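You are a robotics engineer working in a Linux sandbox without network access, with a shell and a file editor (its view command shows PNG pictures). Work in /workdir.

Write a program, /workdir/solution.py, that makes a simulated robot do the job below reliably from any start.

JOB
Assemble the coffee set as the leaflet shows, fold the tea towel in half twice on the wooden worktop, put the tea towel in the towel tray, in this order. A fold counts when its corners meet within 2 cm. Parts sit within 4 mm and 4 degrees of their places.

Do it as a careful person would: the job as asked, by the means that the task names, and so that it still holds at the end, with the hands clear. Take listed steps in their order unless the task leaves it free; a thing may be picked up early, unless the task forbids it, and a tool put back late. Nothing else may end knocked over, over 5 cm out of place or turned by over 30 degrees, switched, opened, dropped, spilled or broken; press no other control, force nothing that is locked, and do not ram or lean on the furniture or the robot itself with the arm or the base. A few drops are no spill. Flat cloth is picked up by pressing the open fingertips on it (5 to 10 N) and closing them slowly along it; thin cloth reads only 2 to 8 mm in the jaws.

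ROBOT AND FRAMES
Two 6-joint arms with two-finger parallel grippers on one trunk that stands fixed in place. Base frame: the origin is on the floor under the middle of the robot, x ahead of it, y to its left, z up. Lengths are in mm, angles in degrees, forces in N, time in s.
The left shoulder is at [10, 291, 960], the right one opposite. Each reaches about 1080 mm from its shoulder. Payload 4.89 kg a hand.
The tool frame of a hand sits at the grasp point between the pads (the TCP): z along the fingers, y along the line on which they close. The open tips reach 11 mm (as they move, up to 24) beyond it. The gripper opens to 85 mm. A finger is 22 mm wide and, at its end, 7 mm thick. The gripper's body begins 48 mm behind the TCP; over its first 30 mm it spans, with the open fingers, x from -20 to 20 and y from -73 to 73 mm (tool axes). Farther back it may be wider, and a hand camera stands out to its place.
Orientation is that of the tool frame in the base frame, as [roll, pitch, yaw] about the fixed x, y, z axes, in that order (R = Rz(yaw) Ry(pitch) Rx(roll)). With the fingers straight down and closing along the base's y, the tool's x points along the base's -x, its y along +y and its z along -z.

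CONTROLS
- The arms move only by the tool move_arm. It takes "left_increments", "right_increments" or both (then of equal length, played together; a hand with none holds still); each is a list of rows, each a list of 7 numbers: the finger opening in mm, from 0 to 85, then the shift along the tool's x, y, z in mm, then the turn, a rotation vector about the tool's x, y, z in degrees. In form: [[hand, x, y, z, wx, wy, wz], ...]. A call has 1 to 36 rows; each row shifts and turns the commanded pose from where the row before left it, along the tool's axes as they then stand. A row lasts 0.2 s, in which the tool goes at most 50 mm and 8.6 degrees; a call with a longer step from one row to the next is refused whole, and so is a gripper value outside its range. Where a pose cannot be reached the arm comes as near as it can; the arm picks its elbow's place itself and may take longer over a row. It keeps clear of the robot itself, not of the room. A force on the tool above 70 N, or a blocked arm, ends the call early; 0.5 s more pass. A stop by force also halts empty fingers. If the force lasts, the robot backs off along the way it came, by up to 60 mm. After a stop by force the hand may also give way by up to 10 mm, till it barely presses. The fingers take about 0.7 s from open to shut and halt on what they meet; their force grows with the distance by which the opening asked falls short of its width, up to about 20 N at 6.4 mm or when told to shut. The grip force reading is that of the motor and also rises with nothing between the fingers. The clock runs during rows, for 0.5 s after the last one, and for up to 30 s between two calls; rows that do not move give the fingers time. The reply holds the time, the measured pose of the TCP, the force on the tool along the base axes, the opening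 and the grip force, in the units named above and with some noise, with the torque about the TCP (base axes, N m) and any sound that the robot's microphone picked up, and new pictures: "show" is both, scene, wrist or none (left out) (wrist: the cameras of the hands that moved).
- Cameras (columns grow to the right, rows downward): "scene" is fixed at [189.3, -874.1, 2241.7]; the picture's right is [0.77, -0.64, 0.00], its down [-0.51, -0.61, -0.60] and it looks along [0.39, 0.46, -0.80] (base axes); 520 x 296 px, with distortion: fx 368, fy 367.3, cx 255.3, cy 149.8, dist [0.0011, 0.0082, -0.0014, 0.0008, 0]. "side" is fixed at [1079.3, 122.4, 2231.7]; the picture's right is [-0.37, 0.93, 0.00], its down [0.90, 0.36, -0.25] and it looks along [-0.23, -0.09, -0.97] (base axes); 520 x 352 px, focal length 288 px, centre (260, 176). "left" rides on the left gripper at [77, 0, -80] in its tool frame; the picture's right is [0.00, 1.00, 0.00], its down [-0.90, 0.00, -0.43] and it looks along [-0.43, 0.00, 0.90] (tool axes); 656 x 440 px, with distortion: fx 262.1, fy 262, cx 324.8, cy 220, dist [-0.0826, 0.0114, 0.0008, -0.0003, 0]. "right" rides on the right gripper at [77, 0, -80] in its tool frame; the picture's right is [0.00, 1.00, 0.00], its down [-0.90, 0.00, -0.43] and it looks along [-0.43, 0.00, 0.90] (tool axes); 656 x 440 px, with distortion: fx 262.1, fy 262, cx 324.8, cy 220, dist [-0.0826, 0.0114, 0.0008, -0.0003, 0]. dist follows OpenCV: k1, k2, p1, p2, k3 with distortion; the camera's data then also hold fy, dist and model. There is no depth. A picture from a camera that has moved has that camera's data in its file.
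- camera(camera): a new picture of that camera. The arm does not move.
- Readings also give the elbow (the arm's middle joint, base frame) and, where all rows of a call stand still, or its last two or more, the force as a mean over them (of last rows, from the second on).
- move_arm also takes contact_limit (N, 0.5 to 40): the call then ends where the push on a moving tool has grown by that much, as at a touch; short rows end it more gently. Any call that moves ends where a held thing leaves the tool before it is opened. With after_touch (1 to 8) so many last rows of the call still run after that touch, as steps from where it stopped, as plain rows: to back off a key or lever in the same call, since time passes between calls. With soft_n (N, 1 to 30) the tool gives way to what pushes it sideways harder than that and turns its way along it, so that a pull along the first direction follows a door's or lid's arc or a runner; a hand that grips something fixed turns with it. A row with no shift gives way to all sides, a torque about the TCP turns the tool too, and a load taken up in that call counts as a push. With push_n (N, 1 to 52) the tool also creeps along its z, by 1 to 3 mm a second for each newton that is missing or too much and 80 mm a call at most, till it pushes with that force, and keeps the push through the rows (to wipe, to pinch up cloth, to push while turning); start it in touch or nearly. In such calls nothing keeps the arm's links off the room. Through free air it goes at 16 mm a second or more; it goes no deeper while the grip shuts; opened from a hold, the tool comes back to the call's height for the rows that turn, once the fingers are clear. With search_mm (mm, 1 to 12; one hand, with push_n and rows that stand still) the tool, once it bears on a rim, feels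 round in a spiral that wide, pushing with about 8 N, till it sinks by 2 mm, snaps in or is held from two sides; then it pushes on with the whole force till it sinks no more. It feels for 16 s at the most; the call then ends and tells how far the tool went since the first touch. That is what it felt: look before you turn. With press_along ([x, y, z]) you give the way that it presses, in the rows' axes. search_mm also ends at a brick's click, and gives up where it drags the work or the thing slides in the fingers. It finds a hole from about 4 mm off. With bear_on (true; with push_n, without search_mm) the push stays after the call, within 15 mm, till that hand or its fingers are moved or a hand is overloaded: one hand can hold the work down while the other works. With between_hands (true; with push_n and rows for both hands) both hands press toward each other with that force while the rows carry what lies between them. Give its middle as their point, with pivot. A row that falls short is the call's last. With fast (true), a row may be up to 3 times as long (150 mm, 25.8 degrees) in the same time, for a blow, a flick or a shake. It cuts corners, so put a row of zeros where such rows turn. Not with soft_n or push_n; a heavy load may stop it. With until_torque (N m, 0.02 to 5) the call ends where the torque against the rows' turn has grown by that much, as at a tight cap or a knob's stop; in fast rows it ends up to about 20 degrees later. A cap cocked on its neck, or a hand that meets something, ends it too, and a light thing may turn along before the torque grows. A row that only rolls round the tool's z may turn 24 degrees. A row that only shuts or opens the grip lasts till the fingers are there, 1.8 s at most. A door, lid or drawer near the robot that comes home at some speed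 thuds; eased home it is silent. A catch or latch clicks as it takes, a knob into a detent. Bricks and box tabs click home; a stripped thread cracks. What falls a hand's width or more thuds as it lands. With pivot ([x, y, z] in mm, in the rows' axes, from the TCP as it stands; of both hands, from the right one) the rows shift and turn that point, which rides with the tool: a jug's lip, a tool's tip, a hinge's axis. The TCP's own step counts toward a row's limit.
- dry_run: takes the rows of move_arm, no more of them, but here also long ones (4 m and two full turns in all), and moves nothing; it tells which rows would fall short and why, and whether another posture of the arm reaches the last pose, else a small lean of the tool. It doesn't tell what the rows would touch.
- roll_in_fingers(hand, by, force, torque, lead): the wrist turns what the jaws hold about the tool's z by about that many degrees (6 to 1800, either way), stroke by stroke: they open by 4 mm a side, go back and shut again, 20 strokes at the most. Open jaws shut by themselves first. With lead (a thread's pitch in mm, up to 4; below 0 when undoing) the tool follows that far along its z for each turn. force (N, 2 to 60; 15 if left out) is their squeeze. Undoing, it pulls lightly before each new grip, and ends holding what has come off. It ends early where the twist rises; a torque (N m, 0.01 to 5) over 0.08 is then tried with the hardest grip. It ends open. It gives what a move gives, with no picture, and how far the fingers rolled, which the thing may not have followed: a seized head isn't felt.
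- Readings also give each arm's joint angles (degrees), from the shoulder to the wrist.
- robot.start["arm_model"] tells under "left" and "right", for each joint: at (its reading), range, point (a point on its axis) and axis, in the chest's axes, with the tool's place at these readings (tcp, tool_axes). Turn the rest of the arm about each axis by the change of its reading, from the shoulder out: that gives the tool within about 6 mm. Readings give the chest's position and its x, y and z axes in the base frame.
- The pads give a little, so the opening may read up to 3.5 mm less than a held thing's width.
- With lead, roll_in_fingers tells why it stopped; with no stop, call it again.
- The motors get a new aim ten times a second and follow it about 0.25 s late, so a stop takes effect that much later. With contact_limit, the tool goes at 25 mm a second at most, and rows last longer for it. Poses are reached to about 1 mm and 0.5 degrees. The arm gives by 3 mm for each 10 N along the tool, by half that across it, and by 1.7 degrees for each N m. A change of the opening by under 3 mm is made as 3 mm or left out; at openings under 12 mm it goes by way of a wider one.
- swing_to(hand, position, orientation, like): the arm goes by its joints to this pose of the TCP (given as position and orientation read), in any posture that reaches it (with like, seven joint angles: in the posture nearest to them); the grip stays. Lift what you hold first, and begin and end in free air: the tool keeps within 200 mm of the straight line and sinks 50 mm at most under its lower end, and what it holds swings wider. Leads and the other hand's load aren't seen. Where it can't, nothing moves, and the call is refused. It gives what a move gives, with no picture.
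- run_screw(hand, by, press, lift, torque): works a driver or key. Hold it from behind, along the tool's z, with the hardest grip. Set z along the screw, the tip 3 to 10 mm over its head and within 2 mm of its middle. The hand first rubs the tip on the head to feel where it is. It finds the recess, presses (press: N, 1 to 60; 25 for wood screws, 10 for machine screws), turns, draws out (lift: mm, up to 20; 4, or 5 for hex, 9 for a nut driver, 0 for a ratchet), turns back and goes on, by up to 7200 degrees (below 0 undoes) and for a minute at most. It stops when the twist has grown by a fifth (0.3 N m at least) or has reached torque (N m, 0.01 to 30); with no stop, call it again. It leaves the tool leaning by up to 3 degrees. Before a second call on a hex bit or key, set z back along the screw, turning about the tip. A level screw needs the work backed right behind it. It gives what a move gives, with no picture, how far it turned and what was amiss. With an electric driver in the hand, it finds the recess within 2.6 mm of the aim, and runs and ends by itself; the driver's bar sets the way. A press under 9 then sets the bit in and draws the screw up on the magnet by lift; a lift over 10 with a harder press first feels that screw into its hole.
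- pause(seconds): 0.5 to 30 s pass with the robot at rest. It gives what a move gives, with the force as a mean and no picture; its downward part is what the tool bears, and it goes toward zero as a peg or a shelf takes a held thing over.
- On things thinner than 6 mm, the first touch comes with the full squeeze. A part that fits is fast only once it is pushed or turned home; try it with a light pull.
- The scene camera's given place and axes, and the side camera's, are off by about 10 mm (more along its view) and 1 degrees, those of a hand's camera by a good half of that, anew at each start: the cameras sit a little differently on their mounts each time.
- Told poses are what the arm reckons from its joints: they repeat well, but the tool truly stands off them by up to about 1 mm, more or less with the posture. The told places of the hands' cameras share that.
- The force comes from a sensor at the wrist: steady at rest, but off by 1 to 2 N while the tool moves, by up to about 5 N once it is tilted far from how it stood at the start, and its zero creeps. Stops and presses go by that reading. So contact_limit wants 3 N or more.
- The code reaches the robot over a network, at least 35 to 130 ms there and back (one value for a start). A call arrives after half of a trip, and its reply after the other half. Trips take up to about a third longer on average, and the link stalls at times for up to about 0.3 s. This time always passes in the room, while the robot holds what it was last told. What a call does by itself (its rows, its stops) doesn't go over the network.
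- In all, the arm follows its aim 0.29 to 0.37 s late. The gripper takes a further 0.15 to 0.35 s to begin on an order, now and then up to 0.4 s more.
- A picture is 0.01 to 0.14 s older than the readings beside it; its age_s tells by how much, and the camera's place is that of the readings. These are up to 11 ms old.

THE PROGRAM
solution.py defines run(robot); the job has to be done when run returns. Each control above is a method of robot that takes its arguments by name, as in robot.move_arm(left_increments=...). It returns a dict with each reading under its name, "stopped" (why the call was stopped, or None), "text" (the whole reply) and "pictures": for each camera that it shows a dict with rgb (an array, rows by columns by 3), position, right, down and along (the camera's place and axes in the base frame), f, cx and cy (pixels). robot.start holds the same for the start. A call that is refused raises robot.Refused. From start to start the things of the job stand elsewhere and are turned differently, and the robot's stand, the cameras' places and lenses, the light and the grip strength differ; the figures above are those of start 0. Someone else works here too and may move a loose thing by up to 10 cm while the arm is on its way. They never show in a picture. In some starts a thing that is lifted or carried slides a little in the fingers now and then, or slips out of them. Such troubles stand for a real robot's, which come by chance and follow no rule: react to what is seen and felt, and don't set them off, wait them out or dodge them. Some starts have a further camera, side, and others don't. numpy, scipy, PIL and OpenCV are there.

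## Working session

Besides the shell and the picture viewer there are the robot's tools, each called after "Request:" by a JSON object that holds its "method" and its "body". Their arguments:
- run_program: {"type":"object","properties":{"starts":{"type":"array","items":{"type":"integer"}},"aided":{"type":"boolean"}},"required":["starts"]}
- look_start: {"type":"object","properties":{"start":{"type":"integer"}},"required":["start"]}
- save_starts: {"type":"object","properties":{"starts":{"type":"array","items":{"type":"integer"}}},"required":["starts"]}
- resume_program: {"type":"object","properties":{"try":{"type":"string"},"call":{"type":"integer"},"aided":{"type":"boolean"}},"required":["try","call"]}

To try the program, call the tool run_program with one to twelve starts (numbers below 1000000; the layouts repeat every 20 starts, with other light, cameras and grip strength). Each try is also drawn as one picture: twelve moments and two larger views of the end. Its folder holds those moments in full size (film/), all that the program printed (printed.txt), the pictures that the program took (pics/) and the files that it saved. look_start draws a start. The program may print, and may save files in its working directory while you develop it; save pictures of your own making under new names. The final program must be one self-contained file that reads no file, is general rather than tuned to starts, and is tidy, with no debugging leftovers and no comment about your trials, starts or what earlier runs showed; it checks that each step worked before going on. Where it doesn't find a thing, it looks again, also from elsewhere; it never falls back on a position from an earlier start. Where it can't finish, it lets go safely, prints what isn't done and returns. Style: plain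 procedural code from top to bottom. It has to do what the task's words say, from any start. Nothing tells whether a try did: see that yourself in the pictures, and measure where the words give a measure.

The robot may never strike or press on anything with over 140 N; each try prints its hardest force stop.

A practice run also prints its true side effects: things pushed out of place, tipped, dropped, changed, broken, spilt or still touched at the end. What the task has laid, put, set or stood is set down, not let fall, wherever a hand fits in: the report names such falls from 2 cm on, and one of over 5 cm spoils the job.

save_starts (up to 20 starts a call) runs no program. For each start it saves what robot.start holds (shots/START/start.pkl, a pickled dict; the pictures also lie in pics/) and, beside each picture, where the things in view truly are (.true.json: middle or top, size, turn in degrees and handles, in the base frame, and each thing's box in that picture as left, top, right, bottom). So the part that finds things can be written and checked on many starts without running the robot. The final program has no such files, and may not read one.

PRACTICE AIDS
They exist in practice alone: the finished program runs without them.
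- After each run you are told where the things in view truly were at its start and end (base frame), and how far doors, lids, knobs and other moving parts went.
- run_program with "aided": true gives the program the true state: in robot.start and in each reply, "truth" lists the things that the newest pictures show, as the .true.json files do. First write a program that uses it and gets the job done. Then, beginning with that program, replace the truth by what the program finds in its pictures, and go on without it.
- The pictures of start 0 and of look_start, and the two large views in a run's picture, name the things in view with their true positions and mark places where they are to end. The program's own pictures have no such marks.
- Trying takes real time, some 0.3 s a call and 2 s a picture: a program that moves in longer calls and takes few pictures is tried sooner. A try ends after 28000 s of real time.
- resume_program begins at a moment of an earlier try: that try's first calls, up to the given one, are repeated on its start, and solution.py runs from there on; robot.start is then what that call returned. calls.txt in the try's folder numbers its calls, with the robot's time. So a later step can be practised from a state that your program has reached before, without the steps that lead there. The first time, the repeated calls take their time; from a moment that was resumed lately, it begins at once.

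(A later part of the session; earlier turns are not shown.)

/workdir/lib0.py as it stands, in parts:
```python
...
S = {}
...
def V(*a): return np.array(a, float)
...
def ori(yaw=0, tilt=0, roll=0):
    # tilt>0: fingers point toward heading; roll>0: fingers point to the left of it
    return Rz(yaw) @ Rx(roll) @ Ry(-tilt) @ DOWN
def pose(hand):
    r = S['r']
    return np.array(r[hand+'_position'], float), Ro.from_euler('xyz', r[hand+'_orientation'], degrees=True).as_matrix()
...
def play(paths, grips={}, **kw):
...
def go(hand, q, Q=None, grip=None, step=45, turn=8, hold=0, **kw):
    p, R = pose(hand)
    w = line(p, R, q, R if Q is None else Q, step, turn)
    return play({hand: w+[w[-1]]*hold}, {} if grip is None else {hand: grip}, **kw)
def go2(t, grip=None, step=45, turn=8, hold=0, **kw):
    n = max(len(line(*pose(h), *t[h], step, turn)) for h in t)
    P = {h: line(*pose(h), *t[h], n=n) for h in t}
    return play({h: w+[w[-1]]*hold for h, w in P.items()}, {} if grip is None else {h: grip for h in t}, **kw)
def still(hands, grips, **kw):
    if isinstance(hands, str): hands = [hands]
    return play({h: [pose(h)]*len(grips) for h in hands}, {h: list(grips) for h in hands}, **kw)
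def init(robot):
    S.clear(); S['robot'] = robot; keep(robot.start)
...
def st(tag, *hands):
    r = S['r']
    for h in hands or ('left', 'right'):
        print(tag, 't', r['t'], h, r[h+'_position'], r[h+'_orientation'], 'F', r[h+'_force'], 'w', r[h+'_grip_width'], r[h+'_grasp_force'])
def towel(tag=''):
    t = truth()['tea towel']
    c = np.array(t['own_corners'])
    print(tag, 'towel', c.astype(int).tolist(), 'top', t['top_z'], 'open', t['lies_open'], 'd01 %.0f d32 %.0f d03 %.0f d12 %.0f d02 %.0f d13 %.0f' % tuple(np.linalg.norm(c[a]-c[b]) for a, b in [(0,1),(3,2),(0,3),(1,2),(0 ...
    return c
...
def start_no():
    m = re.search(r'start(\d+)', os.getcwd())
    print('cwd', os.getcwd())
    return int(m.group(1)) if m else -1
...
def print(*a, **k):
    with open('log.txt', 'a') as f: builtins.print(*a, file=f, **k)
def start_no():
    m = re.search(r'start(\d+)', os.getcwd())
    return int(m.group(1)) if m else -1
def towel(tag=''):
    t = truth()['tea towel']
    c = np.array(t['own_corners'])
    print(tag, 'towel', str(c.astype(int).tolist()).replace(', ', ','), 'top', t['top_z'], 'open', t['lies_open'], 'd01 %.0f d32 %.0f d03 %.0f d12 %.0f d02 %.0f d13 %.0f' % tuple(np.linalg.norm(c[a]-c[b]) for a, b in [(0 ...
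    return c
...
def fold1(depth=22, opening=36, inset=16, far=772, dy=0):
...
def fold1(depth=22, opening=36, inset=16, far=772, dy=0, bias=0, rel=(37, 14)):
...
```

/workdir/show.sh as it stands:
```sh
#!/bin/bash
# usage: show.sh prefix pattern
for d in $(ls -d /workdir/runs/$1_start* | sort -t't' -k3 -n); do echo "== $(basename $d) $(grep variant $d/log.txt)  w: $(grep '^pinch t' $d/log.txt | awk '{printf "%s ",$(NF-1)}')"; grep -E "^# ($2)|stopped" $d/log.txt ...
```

Request:
{"method": "run_program", "body": {"starts": [3,33,59,71,82,100,132,145,166,190], "aided": true}}

```text
start 3: the program ran to its end; ended at 77 s after 27 calls; force stops 0; side effects: none; picture: runs/011_start3/film.png
truly, at the start (base frame, mm): serving board middle [835.0, -463.0, 916.0], turned 2.0 degrees; tasting glass middle [868.0, -94.0, 945.0], turned 155.0 degrees; filter saucer middle [651.0, -368.0, 919.0], turned 98.0 degrees; filter chamber middle [810.0, -204.0, 936.0], turned -73.0 degrees; filter press middle [876.0, -298.0, 930.0], turned 118.0 degrees; filter lid middle [718.0, -151.0, 923.0], turned 35.0 degrees; milk pot middle [781.0, -290.0, 932.0], turned 107.0 degrees; tea towel middle [870.0, 151.0, 911.0], its own corners [[712.0, -54.0, 911.0], [1013.0, -57.0, 911.0], [1022.0, 346.0, 911.0], [721.0, 348.0, 911.0]], 100% lying open; wooden worktop top [890.0, 41.0, 910.0], turned -90.0 degrees; towel tray top [860.0, 504.0, 914.0], turned -86.0 degrees
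truly, at the end (base frame, mm): serving board middle [835.0, -463.0, 916.0], turned 2.0 degrees; tasting glass middle [868.0, -94.0, 945.0], turned 155.0 degrees; filter saucer middle [651.0, -368.0, 919.0], turned 98.0 degrees; filter chamber middle [810.0, -204.0, 936.0], turned -73.0 degrees; filter press middle [876.0, -298.0, 930.0], turned 118.0 degrees; filter lid middle [718.0, -151.0, 923.0], turned 35.0 degrees; milk pot middle [781.0, -290.0, 932.0], turned 107.0 degrees; tea towel middle [705.0, 246.0, 916.0], its own corners [[785.0, 148.0, 920.0], [766.0, 145.0, 912.0], [770.0, 146.0, 911.0], [741.0, 215.0, 919.0]], 26% lying open; wooden worktop top [890.0, 41.0, 910.0], turned -90.0 degrees; towel tray top [860.0, 504.0, 914.0], turned -86.0 degrees; towel tray middle [860.0, 504.0, 925.0], turned -86.0 degrees; washing-up liquid middle [1120.0, 430.0, 1022.0], turned -90.0 degrees
truly, parts that move: top sink unit drawer slides from 0 (shut) to 475 (open) mm: 0 at the start, 0 to 0 on the way, 0 at the end; second sink unit drawer slides from 0 (shut) to 475 (open) mm: 0 at the start, 0 to 0 on the way, 0 at the end; tap lever turns from 0 (shut) to 40 (open) degrees: 0 at the start, 0 to 0 on the way, 0 at the end; tap spout turns from 0 (shut) to 60 (open) degrees: 0 at the start, 0 to 0 on the way, 0 at the end

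start 33: the program ran to its end; ended at 79 s after 27 calls; force stops 0; side effects: none; picture: runs/011_start33/film.png
truly, at the start (base frame, mm): serving board middle [799.0, -251.0, 916.0], turned -87.0 degrees; tasting glass middle [903.0, -361.0, 945.0], turned 119.0 degrees; filter saucer middle [790.0, -469.0, 919.0], turned 114.0 degrees; filter chamber middle [778.0, -105.0, 936.0], turned 106.0 degrees; filter press middle [686.0, -384.0, 931.0], turned -167.0 degrees; filter lid middle [679.0, -490.0, 924.0], turned -160.0 degrees; milk pot middle [647.0, -221.0, 932.0], turned 127.0 degrees; tea towel middle [870.0, 151.0, 911.0], its own corners [[712.0, -54.0, 911.0], [1013.0, -57.0, 911.0], [1022.0, 346.0, 911.0], [721.0, 348.0, 911.0]], 100% lying open; wooden worktop top [890.0, 41.0, 910.0], turned -90.0 degrees; towel tray top [814.0, 500.0, 914.0], turned -87.0 degrees
truly, at the end (base frame, mm): serving board middle [799.0, -251.0, 916.0], turned -87.0 degrees; tasting glass middle [903.0, -361.0, 945.0], turned 119.0 degrees; filter saucer middle [790.0, -469.0, 919.0], turned 114.0 degrees; filter chamber middle [778.0, -105.0, 936.0], turned 106.0 degrees; filter press middle [686.0, -384.0, 931.0], turned -167.0 degrees; filter lid middle [679.0, -490.0, 924.0], turned -160.0 degrees; milk pot middle [647.0, -221.0, 932.0], turned 127.0 degrees; tea towel middle [765.0, 503.0, 921.0], its own corners [[867.0, 424.0, 923.0], [794.0, 382.0, 916.0], [808.0, 394.0, 915.0], [851.0, 424.0, 918.0]], 29% lying open; wooden worktop top [890.0, 41.0, 910.0], turned -90.0 degrees; towel tray top [814.0, 500.0, 914.0], turned -87.0 degrees; towel tray middle [814.0, 500.0, 925.0], turned -87.0 degrees; washing-up liquid middle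 [1120.0, 430.0, 1022.0], turned -90.0 degrees
truly, parts that move: top sink unit drawer slides from 0 (shut) to 475 (open) mm: 0 at the start, 0 to 0 on the way, 0 at the end; second sink unit drawer slides from 0 (shut) to 475 (open) mm: 0 at the start, 0 to 0 on the way, 0 at the end; tap lever turns from 0 (shut) to 40 (open) degrees: 0 at the start, 0 to 0 on the way, 0 at the end; tap spout turns from 0 (shut) to 60 (open) degrees: 0 at the start, 0 to 0 on the way, 0 at the end

start 59: the program ran to its end; ended at 93 s after 27 calls; force stops 0; side effects: none; picture: runs/011_start59/film.png
truly, at the start (base frame, mm): serving board middle [785.0, -225.0, 916.0], turned -90.0 degrees; tasting glass middle [671.0, -168.0, 945.0], turned 29.0 degrees; filter saucer middle [747.0, -374.0, 919.0], turned 93.0 degrees; filter chamber middle [635.0, -273.0, 936.0], turned 112.0 degrees; filter press middle [911.0, -156.0, 930.0], turned 97.0 degrees; filter lid middle [894.0, -321.0, 923.0], turned -162.0 degrees; milk pot middle [837.0, -81.0, 932.0], turned -76.0 degrees; tea towel middle [910.0, 237.0, 911.0], its own corners [[749.0, 34.0, 911.0], [1050.0, 28.0, 911.0], [1064.0, 430.0, 911.0], [763.0, 437.0, 911.0]], 100% lying open; wooden worktop top [890.0, 141.0, 910.0], turned -90.0 degrees; towel tray top [797.0, 598.0, 914.0], turned -93.0 degrees
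truly, at the end (base frame, mm): serving board middle [785.0, -225.0, 916.0], turned -90.0 degrees; tasting glass middle [671.0, -168.0, 945.0], turned 29.0 degrees; filter saucer middle [747.0, -374.0, 919.0], turned 93.0 degrees; filter chamber middle [635.0, -273.0, 936.0], turned 112.0 degrees; filter press middle [911.0, -156.0, 930.0], turned 97.0 degrees; filter lid middle [894.0, -321.0, 923.0], turned -162.0 degrees; milk pot middle [837.0, -81.0, 932.0], turned -76.0 degrees; tea towel middle [766.0, 618.0, 918.0], its own corners [[831.0, 517.0, 930.0], [821.0, 517.0, 919.0], [828.0, 510.0, 918.0], [841.0, 524.0, 915.0]], 27% lying open; wooden worktop top [890.0, 141.0, 910.0], turned -90.0 degrees; towel tray top [797.0, 598.0, 914.0], turned -93.0 degrees; towel tray middle [797.0, 598.0, 925.0], turned -93.0 degrees; washing-up liquid middle [1120.0, 530.0, 1022.0], turned -90.0 degrees
truly, parts that move: top sink unit drawer slides from 0 (shut) to 475 (open) mm: 0 at the start, 0 to 0 on the way, 0 at the end; second sink unit drawer slides from 0 (shut) to 475 (open) mm: 0 at the start, 0 to 0 on the way, 0 at the end; tap lever turns from 0 (shut) to 40 (open) degrees: 0 at the start, 0 to 0 on the way, 0 at the end; tap spout turns from 0 (shut) to 60 (open) degrees: 0 at the start, 0 to 0 on the way, 0 at the end

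start 71: the program ran to its end; ended at 110 s after 27 calls; force stops 0; side effects: none; picture: runs/011_start71/film.png
truly, at the start (base frame, mm): serving board middle [774.0, -339.0, 916.0], turned 169.0 degrees; tasting glass middle [921.0, -200.0, 945.0], turned 66.0 degrees; filter saucer middle [703.0, -496.0, 919.0], turned -11.0 degrees; filter chamber middle [835.0, -170.0, 936.0], turned -16.0 degrees; filter press middle [745.0, -215.0, 931.0], turned 178.0 degrees; filter lid middle [911.0, -497.0, 923.0], turned -114.0 degrees; milk pot middle [920.0, -386.0, 932.0], turned 10.0 degrees; tea towel middle [920.0, 101.0, 911.0], its own corners [[762.0, -104.0, 911.0], [1063.0, -107.0, 911.0], [1072.0, 296.0, 911.0], [771.0, 298.0, 911.0]], 100% lying open; wooden worktop top [940.0, -9.0, 910.0], turned -90.0 degrees; towel tray top [885.0, 462.0, 914.0], turned -90.0 degrees
truly, at the end (base frame, mm): serving board middle [774.0, -339.0, 916.0], turned 169.0 degrees; tasting glass middle [921.0, -200.0, 945.0], turned 66.0 degrees; filter saucer middle [703.0, -496.0, 919.0], turned -11.0 degrees; filter chamber middle [835.0, -170.0, 936.0], turned -16.0 degrees; filter press middle [745.0, -215.0, 931.0], turned 178.0 degrees; filter lid middle [911.0, -497.0, 923.0], turned -114.0 degrees; milk pot middle [920.0, -386.0, 932.0], turned 10.0 degrees; tea towel middle [747.0, 222.0, 916.0], its own corners [[826.0, 128.0, 930.0], [816.0, 128.0, 924.0], [801.0, 111.0, 922.0], [804.0, 132.0, 911.0]], 26% lying open; wooden worktop top [940.0, -9.0, 910.0], turned -90.0 degrees; towel tray top [882.0, 433.0, 914.0], turned -88.0 degrees; towel tray middle [882.0, 433.0, 925.0], turned -88.0 degrees; washing-up liquid middle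 [1170.0, 380.0, 1022.0], turned -90.0 degrees
truly, parts that move: top sink unit drawer slides from 0 (shut) to 475 (open) mm: 0 at the start, 0 to 0 on the way, 0 at the end; second sink unit drawer slides from 0 (shut) to 475 (open) mm: 0 at the start, 0 to 0 on the way, 0 at the end; tap lever turns from 0 (shut) to 40 (open) degrees: 0 at the start, 0 to 0 on the way, 0 at the end; tap spout turns from 0 (shut) to 60 (open) degrees: 0 at the start, 0 to 0 on the way, 0 at the end

start 82: the program ran to its end; ended at 105 s after 27 calls; force stops 0; side effects: none; picture: runs/011_start82/film.png
truly, at the start (base frame, mm): serving board middle [737.0, -395.0, 916.0], turned -85.0 degrees; tasting glass middle [905.0, -456.0, 945.0], turned 89.0 degrees; filter saucer middle [837.0, -570.0, 919.0], turned -160.0 degrees; filter chamber middle [891.0, -311.0, 936.0], turned -90.0 degrees; filter press middle [638.0, -535.0, 930.0], turned -180.0 degrees; filter lid middle [624.0, -246.0, 923.0], turned 11.0 degrees; milk pot middle [862.0, -215.0, 932.0], turned -155.0 degrees; tea towel middle [817.0, 44.0, 911.0], its own corners [[659.0, -161.0, 911.0], [961.0, -163.0, 911.0], [968.0, 240.0, 911.0], [667.0, 241.0, 911.0]], 100% lying open; wooden worktop top [890.0, -59.0, 910.0], turned -90.0 degrees; towel tray top [803.0, 401.0, 914.0], turned -89.0 degrees
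truly, at the end (base frame, mm): serving board middle [737.0, -395.0, 916.0], turned -85.0 degrees; tasting glass middle [905.0, -456.0, 945.0], turned 89.0 degrees; filter saucer middle [837.0, -570.0, 919.0], turned -160.0 degrees; filter chamber middle [891.0, -311.0, 936.0], turned -90.0 degrees; filter press middle [638.0, -535.0, 930.0], turned -180.0 degrees; filter lid middle [624.0, -246.0, 923.0], turned 11.0 degrees; milk pot middle [862.0, -215.0, 932.0], turned -155.0 degrees; tea towel middle [694.0, 154.0, 914.0], its own corners [[764.0, 49.0, 926.0], [744.0, 42.0, 911.0], [761.0, 62.0, 911.0], [776.0, 76.0, 911.0]], 26% lying open; wooden worktop top [890.0, -59.0, 910.0], turned -90.0 degrees; towel tray top [800.0, 371.0, 914.0], turned -88.0 degrees; towel tray middle [800.0, 371.0, 925.0], turned -88.0 degrees; washing-up liquid middle [1120.0, 330.0, 1022.0], turned -90.0 degrees
truly, parts that move: top sink unit drawer slides from 0 (shut) to 475 (open) mm: 0 at the start, 0 to 0 on the way, 0 at the end; second sink unit drawer slides from 0 (shut) to 475 (open) mm: 0 at the start, 0 to 0 on the way, 0 at the end

start 100: the program ran to its end; ended at 84 s after 27 calls; force stops 0; side effects: none; picture: runs/011_start100/film.png
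truly, at the start (base frame, mm): serving board middle [790.0, -372.0, 916.0], turned -84.0 degrees; tasting glass middle [705.0, -215.0, 945.0], turned 51.0 degrees; filter saucer middle [912.0, -424.0, 919.0], turned -157.0 degrees; filter chamber middle [664.0, -522.0, 936.0], turned 176.0 degrees; filter press middle [765.0, -549.0, 930.0], turned -149.0 degrees; filter lid middle [666.0, -414.0, 923.0], turned 2.0 degrees; milk pot middle [814.0, -162.0, 932.0], turned -63.0 degrees; tea towel middle [883.0, 91.0, 911.0], its own corners [[720.0, -110.0, 911.0], [1021.0, -120.0, 911.0], [1039.0, 283.0, 911.0], [738.0, 292.0, 911.0]], 100% lying open; wooden worktop top [890.0, -9.0, 910.0], turned -90.0 degrees; towel tray top [823.0, 460.0, 914.0], turned -91.0 degrees
truly, at the end (base frame, mm): serving board middle [790.0, -372.0, 916.0], turned -84.0 degrees; tasting glass middle [705.0, -215.0, 945.0], turned 51.0 degrees; filter saucer middle [912.0, -424.0, 919.0], turned -157.0 degrees; filter chamber middle [664.0, -522.0, 936.0], turned 176.0 degrees; filter press middle [765.0, -549.0, 930.0], turned -149.0 degrees; filter lid middle [666.0, -414.0, 923.0], turned 2.0 degrees; milk pot middle [814.0, -162.0, 932.0], turned -63.0 degrees; tea towel middle [790.0, 479.0, 918.0], its own corners [[860.0, 378.0, 932.0], [846.0, 374.0, 923.0], [855.0, 379.0, 922.0], [865.0, 385.0, 915.0]], 26% lying open; wooden worktop top [890.0, -9.0, 910.0], turned -90.0 degrees; towel tray top [823.0, 460.0, 914.0], turned -91.0 degrees; towel tray middle [823.0, 460.0, 925.0], turned -91.0 degrees; washing-up liquid middle [1120.0, 380.0, 1022.0], turned -90.0 degrees
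truly, parts that move: top sink unit drawer slides from 0 (shut) to 475 (open) mm: 0 at the start, 0 to 0 on the way, 0 at the end; second sink unit drawer slides from 0 (shut) to 475 (open) mm: 0 at the start, 0 to 0 on the way, 0 at the end; tap lever turns from 0 (shut) to 40 (open) degrees: 0 at the start, 0 to 0 on the way, 0 at the end; tap spout turns from 0 (shut) to 60 (open) degrees: 0 at the start, 0 to 0 on the way, 0 at the end

start 132: the program ran to its end; ended at 92 s after 27 calls; force stops 0; side effects: none; picture: runs/011_start132/film.png
truly, at the start (base frame, mm): serving board middle [812.0, -280.0, 916.0], turned 22.0 degrees; tasting glass middle [778.0, -41.0, 945.0], turned 89.0 degrees; filter saucer middle [865.0, -449.0, 919.0], turned -113.0 degrees; filter chamber middle [740.0, -156.0, 936.0], turned -129.0 degrees; filter press middle [654.0, -181.0, 930.0], turned 64.0 degrees; filter lid middle [668.0, -410.0, 923.0], turned -143.0 degrees; milk pot middle [867.0, -163.0, 932.0], turned -107.0 degrees; tea towel middle [870.0, 201.0, 911.0], its own corners [[712.0, -4.0, 911.0], [1013.0, -7.0, 911.0], [1022.0, 396.0, 911.0], [721.0, 398.0, 911.0]], 100% lying open; wooden worktop top [890.0, 91.0, 910.0], turned -90.0 degrees; towel tray top [817.0, 559.0, 914.0], turned -90.0 degrees
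truly, at the end (base frame, mm): serving board middle [812.0, -280.0, 916.0], turned 22.0 degrees; tasting glass middle [778.0, -41.0, 945.0], turned 89.0 degrees; filter saucer middle [865.0, -449.0, 919.0], turned -113.0 degrees; filter chamber middle [740.0, -156.0, 936.0], turned -129.0 degrees; filter press middle [654.0, -181.0, 930.0], turned 64.0 degrees; filter lid middle [668.0, -410.0, 923.0], turned -143.0 degrees; milk pot middle [867.0, -163.0, 932.0], turned -107.0 degrees; tea towel middle [779.0, 576.0, 918.0], its own corners [[851.0, 480.0, 931.0], [831.0, 474.0, 920.0], [842.0, 468.0, 918.0], [860.0, 485.0, 915.0]], 28% lying open; wooden worktop top [890.0, 91.0, 910.0], turned -90.0 degrees; towel tray top [817.0, 559.0, 914.0], turned -90.0 degrees; towel tray middle [817.0, 559.0, 925.0], turned -90.0 degrees; washing-up liquid middle [1120.0, 480.0, 1022.0], turned -90.0 degrees
truly, parts that move: top sink unit drawer slides from 0 (shut) to 475 (open) mm: 0 at the start, 0 to 0 on the way, 0 at the end; second sink unit drawer slides from 0 (shut) to 475 (open) mm: 0 at the start, 0 to 0 on the way, 0 at the end; tap lever turns from 0 (shut) to 40 (open) degrees: 0 at the start, 0 to 0 on the way, 0 at the end; tap spout turns from 0 (shut) to 60 (open) degrees: 0 at the start, 0 to 0 on the way, 0 at the end

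start 145: the program ran to its end; ended at 80 s after 27 calls; force stops 0; side effects: none; picture: runs/011_start145/film.png
truly, at the start (base frame, mm): serving board middle [729.0, -168.0, 916.0], turned 91.0 degrees; tasting glass middle [831.0, -256.0, 945.0], turned -168.0 degrees; filter saucer middle [742.0, -406.0, 919.0], turned 61.0 degrees; filter chamber middle [880.0, -356.0, 936.0], turned 9.0 degrees; filter press middle [879.0, -472.0, 930.0], turned 14.0 degrees; filter lid middle [631.0, -369.0, 923.0], turned -136.0 degrees; milk pot middle [641.0, -143.0, 932.0], turned 74.0 degrees; tea towel middle [870.0, 151.0, 911.0], its own corners [[712.0, -54.0, 911.0], [1013.0, -57.0, 911.0], [1022.0, 346.0, 911.0], [721.0, 348.0, 911.0]], 100% lying open; wooden worktop top [890.0, 41.0, 910.0], turned -90.0 degrees; towel tray top [758.0, 507.0, 914.0], turned -96.0 degrees
truly, at the end (base frame, mm): serving board middle [729.0, -168.0, 916.0], turned 91.0 degrees; tasting glass middle [831.0, -256.0, 945.0], turned -168.0 degrees; filter saucer middle [742.0, -406.0, 919.0], turned 61.0 degrees; filter chamber middle [880.0, -356.0, 936.0], turned 9.0 degrees; filter press middle [879.0, -472.0, 930.0], turned 14.0 degrees; filter lid middle [631.0, -369.0, 923.0], turned -136.0 degrees; milk pot middle [641.0, -143.0, 932.0], turned 74.0 degrees; tea towel middle [724.0, 530.0, 918.0], its own corners [[798.0, 434.0, 927.0], [776.0, 429.0, 919.0], [771.0, 414.0, 916.0], [789.0, 423.0, 915.0]], 28% lying open; wooden worktop top [890.0, 41.0, 910.0], turned -90.0 degrees; towel tray top [758.0, 508.0, 914.0], turned -96.0 degrees; towel tray middle [758.0, 508.0, 925.0], turned -96.0 degrees; washing-up liquid middle [1120.0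, 430.0, 1022.0], turned -90.0 degrees
truly, parts that move: top sink unit drawer slides from 0 (shut) to 475 (open) mm: 0 at the start, 0 to 0 on the way, 0 at the end; second sink unit drawer slides from 0 (shut) to 475 (open) mm: 0 at the start, 0 to 0 on the way, 0 at the end

start 166: the program ran to its end; ended at 83 s after 27 calls; force stops 0; side effects: none; picture: runs/011_start166/film.png
truly, at the start (base frame, mm): serving board middle [795.0, -364.0, 916.0], turned -99.0 degrees; tasting glass middle [906.0, -289.0, 945.0], turned -164.0 degrees; filter saucer middle [816.0, -512.0, 919.0], turned 9.0 degrees; filter chamber middle [808.0, -159.0, 936.0], turned 131.0 degrees; filter press middle [692.0, -501.0, 931.0], turned 27.0 degrees; filter lid middle [898.0, -374.0, 923.0], turned -174.0 degrees; milk pot middle [658.0, -427.0, 932.0], turned -5.0 degrees; tea towel middle [870.0, 101.0, 911.0], its own corners [[712.0, -104.0, 911.0], [1013.0, -107.0, 911.0], [1022.0, 296.0, 911.0], [721.0, 298.0, 911.0]], 100% lying open; wooden worktop top [890.0, -9.0, 910.0], turned -90.0 degrees; towel tray top [762.0, 459.0, 914.0], turned -91.0 degrees
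truly, at the end (base frame, mm): serving board middle [795.0, -364.0, 916.0], turned -99.0 degrees; tasting glass middle [906.0, -289.0, 945.0], turned -164.0 degrees; filter saucer middle [816.0, -512.0, 919.0], turned 9.0 degrees; filter chamber middle [808.0, -159.0, 936.0], turned 131.0 degrees; filter press middle [692.0, -501.0, 931.0], turned 27.0 degrees; filter lid middle [898.0, -374.0, 923.0], turned -174.0 degrees; milk pot middle [658.0, -427.0, 932.0], turned -5.0 degrees; tea towel middle [710.0, 479.0, 919.0], its own corners [[786.0, 394.0, 928.0], [717.0, 368.0, 919.0], [712.0, 344.0, 915.0], [806.0, 390.0, 915.0]], 31% lying open; wooden worktop top [890.0, -9.0, 910.0], turned -90.0 degrees; towel tray top [762.0, 460.0, 914.0], turned -91.0 degrees; towel tray middle [762.0, 460.0, 925.0], turned -91.0 degrees; washing-up liquid middle [1120.0, 380.0, 1022.0], turned -90.0 degrees
truly, parts that move: top sink unit drawer slides from 0 (shut) to 475 (open) mm: 0 at the start, 0 to 0 on the way, 0 at the end; second sink unit drawer slides from 0 (shut) to 475 (open) mm: 0 at the start, 0 to 0 on the way, 0 at the end

start 190: the program ran to its end; ended at 79 s after 27 calls; force stops 1, the hardest at 70 N; side effects: none; picture: runs/011_start190/film.png
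truly, at the start (base frame, mm): serving board middle [695.0, -313.0, 916.0], turned -161.0 degrees; tasting glass middle [918.0, -99.0, 945.0], turned 82.0 degrees; filter saucer middle [846.0, -463.0, 919.0], turned 39.0 degrees; filter chamber middle [758.0, -105.0, 936.0], turned 95.0 degrees; filter press middle [634.0, -61.0, 930.0], turned -71.0 degrees; filter lid middle [658.0, -443.0, 923.0], turned 42.0 degrees; milk pot middle [921.0, -305.0, 932.0], turned 145.0 degrees; tea towel middle [870.0, 151.0, 911.0], its own corners [[712.0, -54.0, 911.0], [1013.0, -57.0, 911.0], [1022.0, 346.0, 911.0], [721.0, 348.0, 911.0]], 100% lying open; wooden worktop top [890.0, 41.0, 910.0], turned -90.0 degrees; towel tray top [801.0, 493.0, 914.0], turned -91.0 degrees
truly, at the end (base frame, mm): serving board middle [695.0, -313.0, 916.0], turned -161.0 degrees; tasting glass middle [918.0, -99.0, 945.0], turned 82.0 degrees; filter saucer middle [846.0, -463.0, 919.0], turned 39.0 degrees; filter chamber middle [758.0, -105.0, 936.0], turned 95.0 degrees; filter press middle [634.0, -61.0, 931.0], turned -71.0 degrees; filter lid middle [658.0, -443.0, 923.0], turned 42.0 degrees; milk pot middle [921.0, -305.0, 932.0], turned 145.0 degrees; tea towel middle [699.0, 225.0, 915.0], its own corners [[774.0, 138.0, 930.0], [759.0, 136.0, 922.0], [754.0, 141.0, 911.0], [754.0, 172.0, 913.0]], 26% lying open; wooden worktop top [890.0, 41.0, 910.0], turned -90.0 degrees; towel tray top [798.0, 474.0, 914.0], turned -89.0 degrees; towel tray middle [798.0, 474.0, 925.0], turned -89.0 degrees; washing-up liquid middle [1120.0, 430.0, 1022.0], turned -90.0 degrees
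truly, parts that move: top sink unit drawer slides from 0 (shut) to 475 (open) mm: 0 at the start, 0 to 0 on the way, 0 at the end; second sink unit drawer slides from 0 (shut) to 475 (open) mm: 0 at the start, 0 to 0 on the way, 0 at the end
```

```bash
cd /workdir && ./show.sh 011 'fold1|hang|down2|fold2|end'; ls runs/011_start100/pics
```

```text
== 011_start3 # variant 0 56 0 50 3 20 24 44 130  w: 2.4 2.4 4.8 3.6 0.0 
# fold1 c1(769,-56,1) c0(+7,+0,10) c3-c2(-6,-2,12) c2(779,347) top 15 max 7
# hang c1(761,33,24) c0(+12,-26,35) c3(+5,+38,28) c2(+12,+15,22) top 226 max 64
# down2 c1(763,128,2) c0(+17,+0,10) c3(-24,+70,10) c2(+4,+1,1) top 36 max 81
# fold2 c1(763,128,2) c0(+17,+0,10) c3(-24,+70,10) c2(+4,+1,1) top 26 max 81
# end c1(766,145,2) c0(+19,+3,10) c3(-25,+70,9) c2(+4,+1,1) top 22 max 80
== 011_start33 # variant 1 44 0 50 3 20 24 44 130  w: 1.9 1.9 7.7 6.4 1.9 
# fold1 c1(769,-51,1) c0(+7,-2,10) c3-c2(+2,-7,14) c2(774,351) top 15 max 7
# hang c1(717,26,1) c0(+55,+4,23) c3(+52,+64,25) c2(+20,+41,1) top 219 max 82
# down2 c1(714,96,2) c0(+59,+20,11) c3(+59,+49,3) c2(+17,+16,1) top 31 max 77
# fold2 c1(714,96,2) c0(+58,+19,10) c3(+59,+48,3) c2(+17,+16,1) top 28 max 76
# end c1(794,382,6) c0(+73,+42,13) c3(+57,+42,8) c2(+14,+12,5) top 35 max 84
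== 011_start59 # variant 2 70 0 50 3 20 24 44 130  w: 2.4 2.1 5.9 6.6 6.6 
# fold1 c1(765,29,1) c0(+3,-3,10) c3-c2(-4,-4,13) c2(779,431) top 15 max 6
# hang c1(767,52,29) c0(+0,-17,34) c3(-4,+36,37) c2(+3,+19,27) top 232 max 53
# down2 c1(771,135,5) c0(+4,-3,17) c3(+17,+20,1) c2(+6,+1,3) top 42 max 26
# fold2 c1(771,135,5) c0(+4,-3,17) c3(+17,+20,1) c2(+6,+1,3) top 25 max 26
# end c1(821,517,9) c0(+10,+0,20) c3(+20,+7,5) c2(+7,-7,8) top 29 max 21
== 011_start71 # variant 3 56 -6 50 3 20 24 44 110  w: 2.6 2.3 4.3 5.9 28.7 
# fold1 c1(820,-100,1) c0(+3,-2,10) c3-c2(-1,-6,12) c2(820,303) top 15 max 6
# hang c1(818,26,30) c0(+2,-20,37) c3(-15,+23,22) c2(-11,+6,11) top 224 max 46
# down2 c1(816,117,13) c0(+10,-1,20) c3(-14,+8,1) c2(-17,-13,11) top 35 max 30
# fold2 c1(816,117,13) c0(+11,-1,19) c3(-14,+9,1) c2(-17,-13,11) top 33 max 30
# end c1(816,128,14) c0(+10,+0,20) c3(-12,+4,1) c2(-15,-17,12) top 37 max 30
== 011_start82 # variant 4 56 6 50 3 20 24 44 130  w: 2.0 2.0 8.2 7.5 32.0 
# fold1 c1(768,-158,1) c0(+2,-2,11) c3-c2(+0,-7,12) c2(767,246) top 15 max 7
# hang c1(736,-31,5) c0(+15,-20,19) c3(+28,+31,36) c2(+23,+0,23) top 223 max 53
# down2 c1(744,36,1) c0(+22,+7,14) c3(+33,+38,1) c2(+18,+24,1) top 37 max 50
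# fold2 c1(743,37,1) c0(+22,+7,13) c3(+33,+38,1) c2(+18,+24,1) top 21 max 50
# end c1(744,42,1) c0(+20,+7,16) c3(+32,+34,1) c2(+17,+20,1) top 30 max 47
== 011_start100 # variant 5 56 0 90 3 20 30 50 130  w: 2.3 2.3 4.9 3.4 3.4 
# fold1 c1(763,-115,1) c0(-2,-4,11) c3-c2(-1,-15,20) c2(775,288) top 20 max 15
# hang c1(751,-32,21) c0(+1,-17,29) c3(+18,+35,37) c2(+16,+10,21) top 225 max 55
# down2 c1(763,93,4) c0(+7,-2,16) c3(+5,+39,1) c2(+9,+6,1) top 37 max 41
# fold2 c1(763,93,4) c0(+7,-2,16) c3(+5,+39,1) c2(+9,+6,1) top 25 max 41
# end c1(846,374,13) c0(+14,+4,22) c3(+19,+11,5) c2(+9,+5,12) top 28 max 22
== 011_start132 # variant 6 56 0 50 0 28 30 50 110  w: 4.1 3.7 5.9 8.5 7.0 
# fold1 c1(767,-1,1) c0(+5,+0,10) c3-c2(-4,-5,11) c2(772,402) top 15 max 6
# hang c1(746,43,15) c0(+12,-20,25) c3(+23,+26,30) c2(+17,-1,15) top 224 max 47
# down2 c1(738,113,3) c0(+19,+4,14) c3(+34,+27,2) c2(+15,+4,1) top 35 max 43
# fold2 c1(738,113,3) c0(+19,+4,14) c3(+34,+27,2) c2(+15,+5,1) top 20 max 43
# end c1(831,474,10) c0(+20,+6,21) c3(+29,+11,5) c2(+11,-6,8) top 24 max 31
== 011_start145 # variant 7 70 -6 90 0 20 24 44 150  w: 2.4 2.0 3.6 3.6 3.2 
# fold1 c1(768,-56,1) c0(+8,+0,10) c3-c2(-6,-1,12) c2(780,346) top 15 max 8
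# hang c1(756,-4,30) c0(+6,-18,44) c3(+10,+25,24) c2(+2,+9,12) top 227 max 43
# down2 c1(754,128,5) c0(+20,+7,16) c3(+14,+8,1) c2(-7,-9,1) top 40 max 31
# fold2 c1(754,128,5) c0(+20,+7,16) c3(+14,+8,1) c2(-7,-8,1) top 30 max 31
# end c1(776,429,9) c0(+22,+5,17) c3(+13,-6,5) c2(-5,-15,6) top 25 max 34
== 011_start166 # variant 8 44 0 20 5 28 30 50 130  w: 1.9 1.9 7.7 6.4 5.1 
# fold1 c1(769,-107,1) c0(-2,-5,11) c3-c2(+2,-7,12) c2(778,296) top 15 max 7
# hang c1(692,27,1) c0(+71,+10,20) c3(+81,+63,23) c2(+10,+63,1) top 218 max 103
# down2 c1(679,70,12) c0(+71,+21,15) c3(+92,+31,1) c2(+6,+18,1) top 31 max 97
# fold2 c1(679,70,11) c0(+71,+21,15) c3(+92,+31,1) c2(+6,+18,1) top 29 max 97
# end c1(717,368,9) c0(+69,+26,18) c3(+89,+22,5) c2(-5,-24,5) top 31 max 105
== 011_start190 # variant 9 56 -12 50 3 20 24 44 130  w: 2.3 3.9 4.4 3.6 0.0 
# fold1 c1(769,-55,1) c0(+4,-2,10) c3-c2(-4,-4,12) c2(778,347) top 15 max 6
# hang c1(766,53,36) c0(+8,-19,43) c3(-7,+28,15) c2(-7,+12,4) top 223 max 49
# down2 c1(759,136,12) c0(+15,+3,19) c3(-5,+37,4) c2(-5,+5,1) top 36 max 39
# fold2 c1(759,136,12) c0(+15,+2,20) c3(-5,+36,3) c2(-5,+5,1) top 28 max 39
stopped: stopped in row 2 (left hand): the force on the tool passed its limit at 70 N (the readings are from after the stop); the commanded pose is now the measured one
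# end c1(759,136,12) c0(+15,+2,20) c3(-5,+36,3) c2(-5,+5,1) top 28 max 39
000_left.json
000_left.png
000_right.json
000_right.png
000_scene.json
000_scene.png
000_side.json
000_side.png
006_left.json
006_left.png
006_right.json
006_right.png
012_left.json
012_left.png
012_right.json
012_right.png
018_left.json
018_left.png
018_right.json
018_right.png
020_left.json
020_left.png
020_right.json
020_right.png
021_left.json
021_left.png
021_right.json
021_right.png
025_left.json
025_left.png
025_right.json
025_right.png
030_left.json
030_left.png
032_left.json
032_left.png
034_left.json
034_left.png
038_left.json
038_left.png
```

```bash
cd /workdir && for p in 007 008 009; do ./show.sh $p 'fold1|pinch2|fold2|end' | cut -c1-150; done | head -150
```

```text
== 007_start6 variant 0 32 48 36 0 7 0  w: 2.9 3.2 6.8 6.5 7.2 
== 007_start26 variant 1 38 52 36 0 7 0  w: 2.4 2.4 4.8 4.1 3.6 
== 007_start46 variant 2 32 44 36 12 7 0  w: 3.1 3.7 7.1 6.5 8.4 
== 007_start66 variant 3 28 40 36 0 9 0  w: 2.4 3.6 7.2 4.8 3.1 
== 007_start86 variant 4 36 44 36 0 9 0  w: 2.7 2.7 4.9 4.1 6.5 
== 007_start106 variant 5 44 56 36 0 7 0  w: 3.6 2.3 4.3 4.3 7.9 
== 007_start126 variant 6 32 48 36 0 7 25  w: 3.2 2.9 7.2 3.6 7.2 
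== 007_start146 variant 7 36 48 34 25 7 0  w: 2.0 2.0 5.6 7.1 4.1 
== 008_start6 # variant 0 0 0 low 70  w: 3.6 2.9 7.6 5.8 6.5 
# fold1 c1(766,-130,1) c0(+9,+2,10) c3-c2(-6,-1,11) c2(780,273) top 16 max 9
# pinch2 c1(764,-111,1) c0(+9,+1,10) c3-c2(-3,+1,6) c2(774,273) top 19 max 9
# fold2 c1(765,-109,1) c0(+8,+1,10) c3(-10,-22,13) c2(-119,+143,19) top 42 max 198
# end c1(821,383,6) c0(+15,+9,14) c3(-5,-11,9) c2(-64,+135,9) top 45 max 157
== 008_start26 # variant 1 10 0 low 70  w: 1.9 1.9 6.7 6.7 3.6 
# fold1 c1(771,-131,1) c0(-11,-11,11) c3-c2(+9,-13,10) c2(777,271) top 16 max 16
# pinch2 c1(768,-114,1) c0(-12,-11,11) c3-c2(-3,-3,12) c2(777,261) top 21 max 16
# fold2 c1(771,-109,1) c0(-6,-11,11) c3(-16,-13,9) c2(-16,+33,10) top 23 max 46
# end c1(844,395,5) c0(-3,-8,15) c3(-12,-10,11) c2(-16,+41,13) top 36 max 51
== 008_start46 # variant 2 14 0 low 100  w: 2.5 2.5 7.1 5.6 6.8 
# fold1 c1(770,-130,1) c0(-13,-13,11) c3-c2(+16,-17,11) c2(771,273) top 16 max 23
# pinch2 c1(769,-112,1) c0(-14,-13,11) c3-c2(+7,-1,14) c2(769,258) top 23 max 19
# fold2 c1(771,-110,1) c0(-7,-14,9) c3(-13,-11,7) c2(-26,+34,14) top 26 max 52
# end c1(834,380,5) c0(-11,-12,17) c3(-13,+2,10) c2(-27,+7,21) top 36 max 28
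== 008_start66 # variant 3 10 25 low 50  w: 2.4 4.0 7.6 3.1 6.5 
# fold1 c1(770,-130,1) c0(-9,-10,11) c3-c2(+9,-13,11) c2(775,273) top 16 max 16
# pinch2 c1(767,-113,1) c0(-10,-10,11) c3-c2(-1,+6,13) c2(775,255) top 21 max 14
# fold2 c1(771,-109,1) c0(-4,-10,11) c3(-19,-15,12) c2(-18,+30,14) top 24 max 45
# end c1(834,381,5) c0(+2,+4,15) c3(-12,-4,12) c2(-14,+44,19) top 30 max 48
== 008_start86 # variant 4 14 25 low 70  w: 2.7 2.7 4.3 4.9 3.2 
# fold1 c1(771,-128,1) c0(-16,-12,10) c3-c2(+8,-21,16) c2(770,275) top 16 max 22
# pinch2 c1(773,-110,1) c0(-17,-12,11) c3-c2(+11,+4,16) c2(771,254) top 20 max 21
# fold2 c1(775,-103,1) c0(-12,-13,9) c3(-5,-12,26) c2(-16,+18,17) top 26 max 32
stopped: stopped in row 8 (left hand): the held thing left the tool; the commanded pose is now the measured one
# end c1(843,388,5) c0(-4,-9,12) c3(-1,-3,26) c2(-14,+31,19) top 26 max 41
== 008_start106 # variant 5 10 0 low 130  w: 4.0 3.6 4.0 7.2 8.5 
# fold1 c1(769,-132,1) c0(-9,-11,11) c3-c2(+12,-14,11) c2(777,271) top 16 max 18
# pinch2 c1(771,-115,1) c0(-9,-11,11) c3-c2(-1,+0,21) c2(777,251) top 21 max 14
# fold2 c1(771,-114,1) c0(-5,-11,9) c3(-8,-5,12) c2(-15,+18,26) top 31 max 31
# end c1(833,388,5) c0(+0,-10,11) c3(-4,-4,11) c2(-5,+7,19) top 29 max 18
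== 008_start126 # variant 6 0 0 hang 70  w: 2.9 2.9 5.8 5.0 8.3 
# fold1 c1(767,-125,1) c0(+4,+1,10) c3-c2(-6,-4,14) c2(773,278) top 15 max 7
# pinch2 c1(764,-108,1) c0(+4,+1,10) c3-c2(-3,+0,17) c2(765,276) top 21 max 4
# fold2 c1(765,-105,1) c0(+5,+1,10) c3(-10,-12,9) c2(+0,+8,22) top 22 max 22
# end c1(712,401,5) c0(-1,-7,14) c3(-14,+20,12) c2(+1,+3,26) top 27 max 30
== 008_start146 # variant 7 10 0 hang 70  w: 2.0 2.0 6.0 4.4 8.0 
# fold1 c1(770,-132,1) c0(-10,-9,11) c3-c2(+7,-12,11) c2(777,271) top 16 max 14
# pinch2 c1(766,-115,1) c0(-11,-9,11) c3-c2(-3,+6,13) c2(777,252) top 22 max 14
# fold2 c1(768,-110,1) c0(-4,-10,10) c3(-14,-14,7) c2(-14,+22,16) top 23 max 36
# end c1(713,388,5) c0(-11,+4,15) c3(-19,+26,10) c2(-13,+22,23) top 28 max 32
== 008_start166 # variant 8 14 0 hang 100  w: 3.2 2.9 5.1 4.8 6.7 
# fold1 c1(773,-131,1) c0(-18,-15,10) c3-c2(+16,-18,11) c2(774,271) top 15 max 24
# pinch2 c1(771,-111,1) c0(-17,-15,10) c3-c2(+4,-5,17) c2(770,256) top 23 max 23
# fold2 c1(775,-101,1) c0(-12,-16,11) c3(-22,+63,30) c2(-28,+63,6) top 33 max 81
# end c1(754,390,5) c0(-56,-8,13) c3(-62,+11,8) c2(-71,+18,16) top 22 max 73
== 008_start186 # variant 9 10 25 hang 100  w: 2.9 2.9 8.3 5.1 7.7 
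# fold1 c1(769,-126,1) c0(-13,-10,11) c3-c2(+5,-18,17) c2(769,277) top 17 max 19
# pinch2 c1(764,-108,1) c0(-13,-10,11) c3-c2(+9,+1,18) c2(769,260) top 23 max 16
# fold2 c1(768,-99,1) c0(-8,-11,9) c3(-6,-12,26) c2(-15,+23,10) top 26 max 36
stopped: stopped in row 9 (left hand): the held thing left the tool; the commanded pose is now the measured one
# end c1(739,39,3) c0(-99,-6,1) c3(-86,-43,1) c2(-39,-19,7) top 67 max 99
== 008_start206 # variant 10 18 0 low 85  w: 2.0 2.0 6.8 6.4 6.4 
# fold1 c1(770,-135,1) c0(-20,-17,10) c3-c2(+23,-22,10) c2(771,268) top 14 max 32
# pinch2 c1(761,-117,1) c0(-21,-17,10) c3-c2(+12,+1,19) c2(769,250) top 24 max 27
# fold2 c1(767,-104,1) c0(-13,-18,11) c3(-24,-21,7) c2(-34,+23,13) top 24 max 46
# end c1(839,382,5) c0(-9,-15,14) c3(-20,-14,11) c2(-31,+35,16) top 29 max 55
== 008_start226 # variant 11 18 25 hang 130  w: 2.3 3.0 7.6 5.3 3.0 
# fold1 c1(769,-134,1) c0(-24,-18,9) c3-c2(+24,-24,10) c2(770,269) top 14 max 34
# pinch2 c1(765,-116,1) c0(-24,-18,9) c3-c2(+9,-7,17) c2(770,259) top 22 max 30
# fold2 c1(771,-103,1) c0(-17,-19,12) c3(-24,+40,38) c2(-39,+46,6) top 38 max 69
# end c1(713,367,5) c0(-25,+10,8) c3(-29,+20,7) c2(-40,+47,6) top 24 max 62
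== 009_start6 # variant 0 14 0 917 130  w: 2.5 4.0 7.2 2.5 7.2 
# fold1 c1(769,-127,1) c0(-2,-5,11) c3-c2(+5,-9,11) c2(772,276) top 15 max 10
# pinch2 c1(769,-113,1) c0(-2,-5,11) c3-c2(-1,-1,17) c2(768,275) top 19 max 5
# fold2 c1(770,-111,1) c0(+1,-5,11) c3(-7,+4,12) c2(-124,+130,8) top 32 max 184
# end c1(833,390,5) c0(+4,-6,15) c3(-7,+7,14) c2(-9,+6,28) top 28 max 18
== 009_start26 # variant 1 18 0 917 130  w: 1.9 1.9 2.4 3.6 7.9 
# fold1 c1(769,-131,1) c0(-5,-7,11) c3-c2(+2,-9,13) c2(777,272) top 15 max 9
# pinch2 c1(770,-115,1) c0(-3,-6,11) c3-c2(-1,-4,24) c2(776,265) top 24 max 7
# fold2 c1(772,-113,1) c0(+6,-6,6) c3(+2,-12,6) c2(-9,+5,20) top 25 max 20
# end c1(833,392,5) c0(+6,-7,8) c3(-2,-10,8) c2(-11,+4,24) top 28 max 20
== 009_start46 # variant 2 22 0 917 130  w: 2.5 2.5 6.5 2.8 6.8 
# fold1 c1(769,-130,1) c0(-3,-6,11) c3-c2(+3,-9,12) c2(776,273) top 15 max 9
# pinch2 c1(775,-113,1) c0(-4,-6,11) c3-c2(-6,-1,13) c2(776,272) top 20 max 7
# fold2 c1(779,-103,1) c0(-1,-6,11) c3(-12,-17,6) c2(-14,-5,24) top 24 max 21
# end c1(815,379,5) c0(+2,-3,15) c3(-10,-9,12) c2(-9,+17,28) top 28 max 26
== 009_start66 # variant 3 26 0 917 110  w: 2.4 2.4 7.6 4.0 7.9 
# fold1 c1(768,-132,1) c0(-3,-5,11) c3-c2(+0,-7,12) c2(777,271) top 15 max 7
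# pinch2 c1(764,-113,1) c0(-3,-5,11) c3-c2(-6,-4,13) c2(775,270) top 19 max 7
# fold2 c1(766,-110,1) c0(+0,-5,11) c3(-18,+55,15) c2(-105,+120,5) top 34 max 163
# end c1(833,382,5) c0(+0,-6,17) c3(-17,+51,16) c2(-8,-2,12) top 35 max 59
== 009_start86 # variant 4 14 10 917 130  w: 1.9 1.9 10.0 9.7 4.9 
# fold1 c1(770,-131,1) c0(-4,-6,11) c3-c2(+2,-9,12) c2(777,272) top 15 max 9
# pinch2 c1(772,-120,1) c0(-4,-5,11) c3-c2(-1,-4,17) c2(776,273) top 17 max 6
# fold2 c1(773,-118,1) c0(-4,-5,11) c3(-27,+6,4) c2(+94,+210,7) top 33 max 237
# end c1(832,387,5) c0(-3,-6,15) c3(-41,+7,9) c2(+47,+128,6) top 49 max 150
== 009_start106 # variant 5 18 10 917 150  w: 2.3 2.3 9.5 8.8 7.2 
# fold1 c1(768,-128,1) c0(+1,-3,11) c3-c2(+7,-9,9) c2(772,275) top 15 max 11
# pinch2 c1(767,-115,1) c0(+1,-3,11) c3-c2(+6,+2,15) c2(768,271) top 15 max 6
# fold2 c1(767,-115,1) c0(+0,-3,11) c3(-20,+76,8) c2(+50,+329,9) top 28 max 336
# end c1(818,391,5) c0(+6,-5,14) c3(-18,+76,16) c2(+50,+47,5) top 41 max 84
== 009_start126 # variant 6 22 10 917 150  w: 2.5 2.2 9.7 9.4 5.0 
# fold1 c1(768,-126,1) c0(+0,-5,11) c3-c2(+4,-10,10) c2(770,277) top 15 max 11
# pinch2 c1(766,-110,1) c0(+0,-5,11) c3-c2(+3,-2,19) c2(767,271) top 20 max 5
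# fold2 c1(766,-110,1) c0(-1,-5,11) c3(-13,+9,14) c2(+88,+225,10) top 28 max 247
# end c1(831,395,5) c0(-1,-7,15) c3(-22,+6,17) c2(+22,+136,5) top 44 max 145
== 009_start146 # variant 7 26 10 917 110  w: 2.0 2.0 8.0 8.0 4.8 
# fold1 c1(770,-132,1) c0(-4,-5,11) c3-c2(+1,-8,13) c2(778,271) top 15 max 8
# pinch2 c1(771,-114,1) c0(-3,-5,11) c3-c2(-6,-6,17) c2(777,270) top 20 max 8
# fold2 c1(772,-112,1) c0(-3,-5,11) c3(-23,+6,11) c2(+76,+243,2) top 32 max 260
# end c1(810,385,5) c0(+1,-5,15) c3(-29,+10,13) c2(+40,+124,6) top 48 max 135
== 009_start166 # variant 8 22 14 917 130  w: 1.9 1.9 13.4 13.1 3.5 
# fold1 c1(769,-131,1) c0(-8,-8,11) c3-c2(+4,-11,12) c2(777,272) top 15 max 12
# pinch2 c1(768,-117,1) c0(-7,-7,11) c3-c2(-1,-4,22) c2(776,269) top 22 max 10
# fold2 c1(768,-117,1) c0(-7,-7,11) c3-c2(+6,-9,16) c2(776,284) top 16 max 11
# end c1(822,389,12) c0(-8,-5,21) c3(+3,-23,6) c2(-14,-33,16) top 31 max 36
== 009_start186 # variant 9 18 0 940 130  w: 2.6 2.6 7.7 4.5 9.0 
# fold1 c1(769,-125,1) c0(-1,-4,11) c3-c2(+2,-9,10) c2(769,278) top 15 max 9
# pinch2 c1(768,-110,1) c0(-1,-4,11) c3-c2(+5,+4,11) c2(764,273) top 15 max 6
# fold2 c1(769,-108,1) c0(+9,-5,7) c3(+1,-19,13) c2(-127,+121,11) top 43 max 190
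# end c1(822,379,5) c0(+11,-3,8) c3(+5,-3,17) c2(+4,+9,26) top 33 max 14
== 009_start206 # variant 10 22 0 940 150  w: 2.0 2.0 6.4 6.8 3.2 
# fold1 c1(769,-124,1) c0(+2,-4,11) c3-c2(+3,-8,10) c2(767,279) top 15 max 9
# pinch2 c1(773,-108,1) c0(+2,-4,11) c3-c2(-5,-2,20) c2(765,273) top 22 max 5
# fold2 c1(775,-104,1) c0(+11,-2,5) c3(+0,-29,2) c2(-6,-12,16) top 37 max 29
# end c1(821,391,5) c0(+15,-2,7) c3(+1,-26,6) c2(+3,-5,22) top 38 max 28
== 009_start226 # variant 11 26 0 940 130  w: 2.3 1.9 2.7 3.0 3.4 
# fold1 c1(768,-131,1) c0(-7,-7,11) c3-c2(+3,-10,12) c2(776,272) top 15 max 10
# pinch2 c1(771,-110,1) c0(-6,-7,11) c3-c2(-5,+0,20) c2(775,260) top 23 max 9
# fold2 c1(773,-106,1) c0(+4,-7,6) c3(-18,+12,39) c2(-15,+26,7) top 39 max 38
# end c1(827,390,5) c0(+4,-10,8) c3(-18,-36,7) c2(-18,-30,26) top 27 max 40
```

```bash
cd /workdir && cat > body.py <<'EOF'
def run(robot):
    init(robot)
    v = (start_no()//20) % 8
    depth, back, asym, push = [(14,0,0,7), (22,0,0,7), (30,0,0,7), (14,8,0,7), (22,8,0,7), (22,0,1,7), (22,0,-1,7), (18,4,0,14)][v]
    print('# variant', v, depth, back, asym, push)
    fold1(dy=0, bias=0, rel=(28+back,22+back), far=772)
    go2({'left': (V(740,100,1060), ori(90)), 'right': (V(500,-350,1100), ori())}, grip=44, show='wrist'); c = towel('fold1')
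    inner = c[0][0]-depth
    outer = max(c[0][0], c[1][0])+10
    o = outer-inner
    p = V((inner+outer)/2, c[0][1]+14, 934)
    Q = ori(90)
    go('left', p+V(0,0,40), Q, grip=o)
    go('left', p+V(0,0,14), Q, show='wrist')
    still(['left'], [o]*3, push_n=push, show='wrist'); st('press', 'left'); towel('press')
    for f in (0.75, 0.5, 0.3, 0):
        g0 = S['gleft']; g = o*f
        q = pose('left')[0]
        play({'left': [(q+V(asym*(g0-g)/2,0.1,0), Q)]*3}, {'left': g}, push_n=push, show='wrist'); st('close', 'left'); towel('close')
    go('left', pose('left')[0]+V(0,0,25), step=8, show='wrist'); st('lift', 'left'); towel('lift')
    go('left', pose('left')[0]+V(-10,10,50), step=10, show='wrist'); st('lift', 'left'); towel('lift')
EOF
cat lib0.py body.py > solution.py
```

```text
(no output)
```

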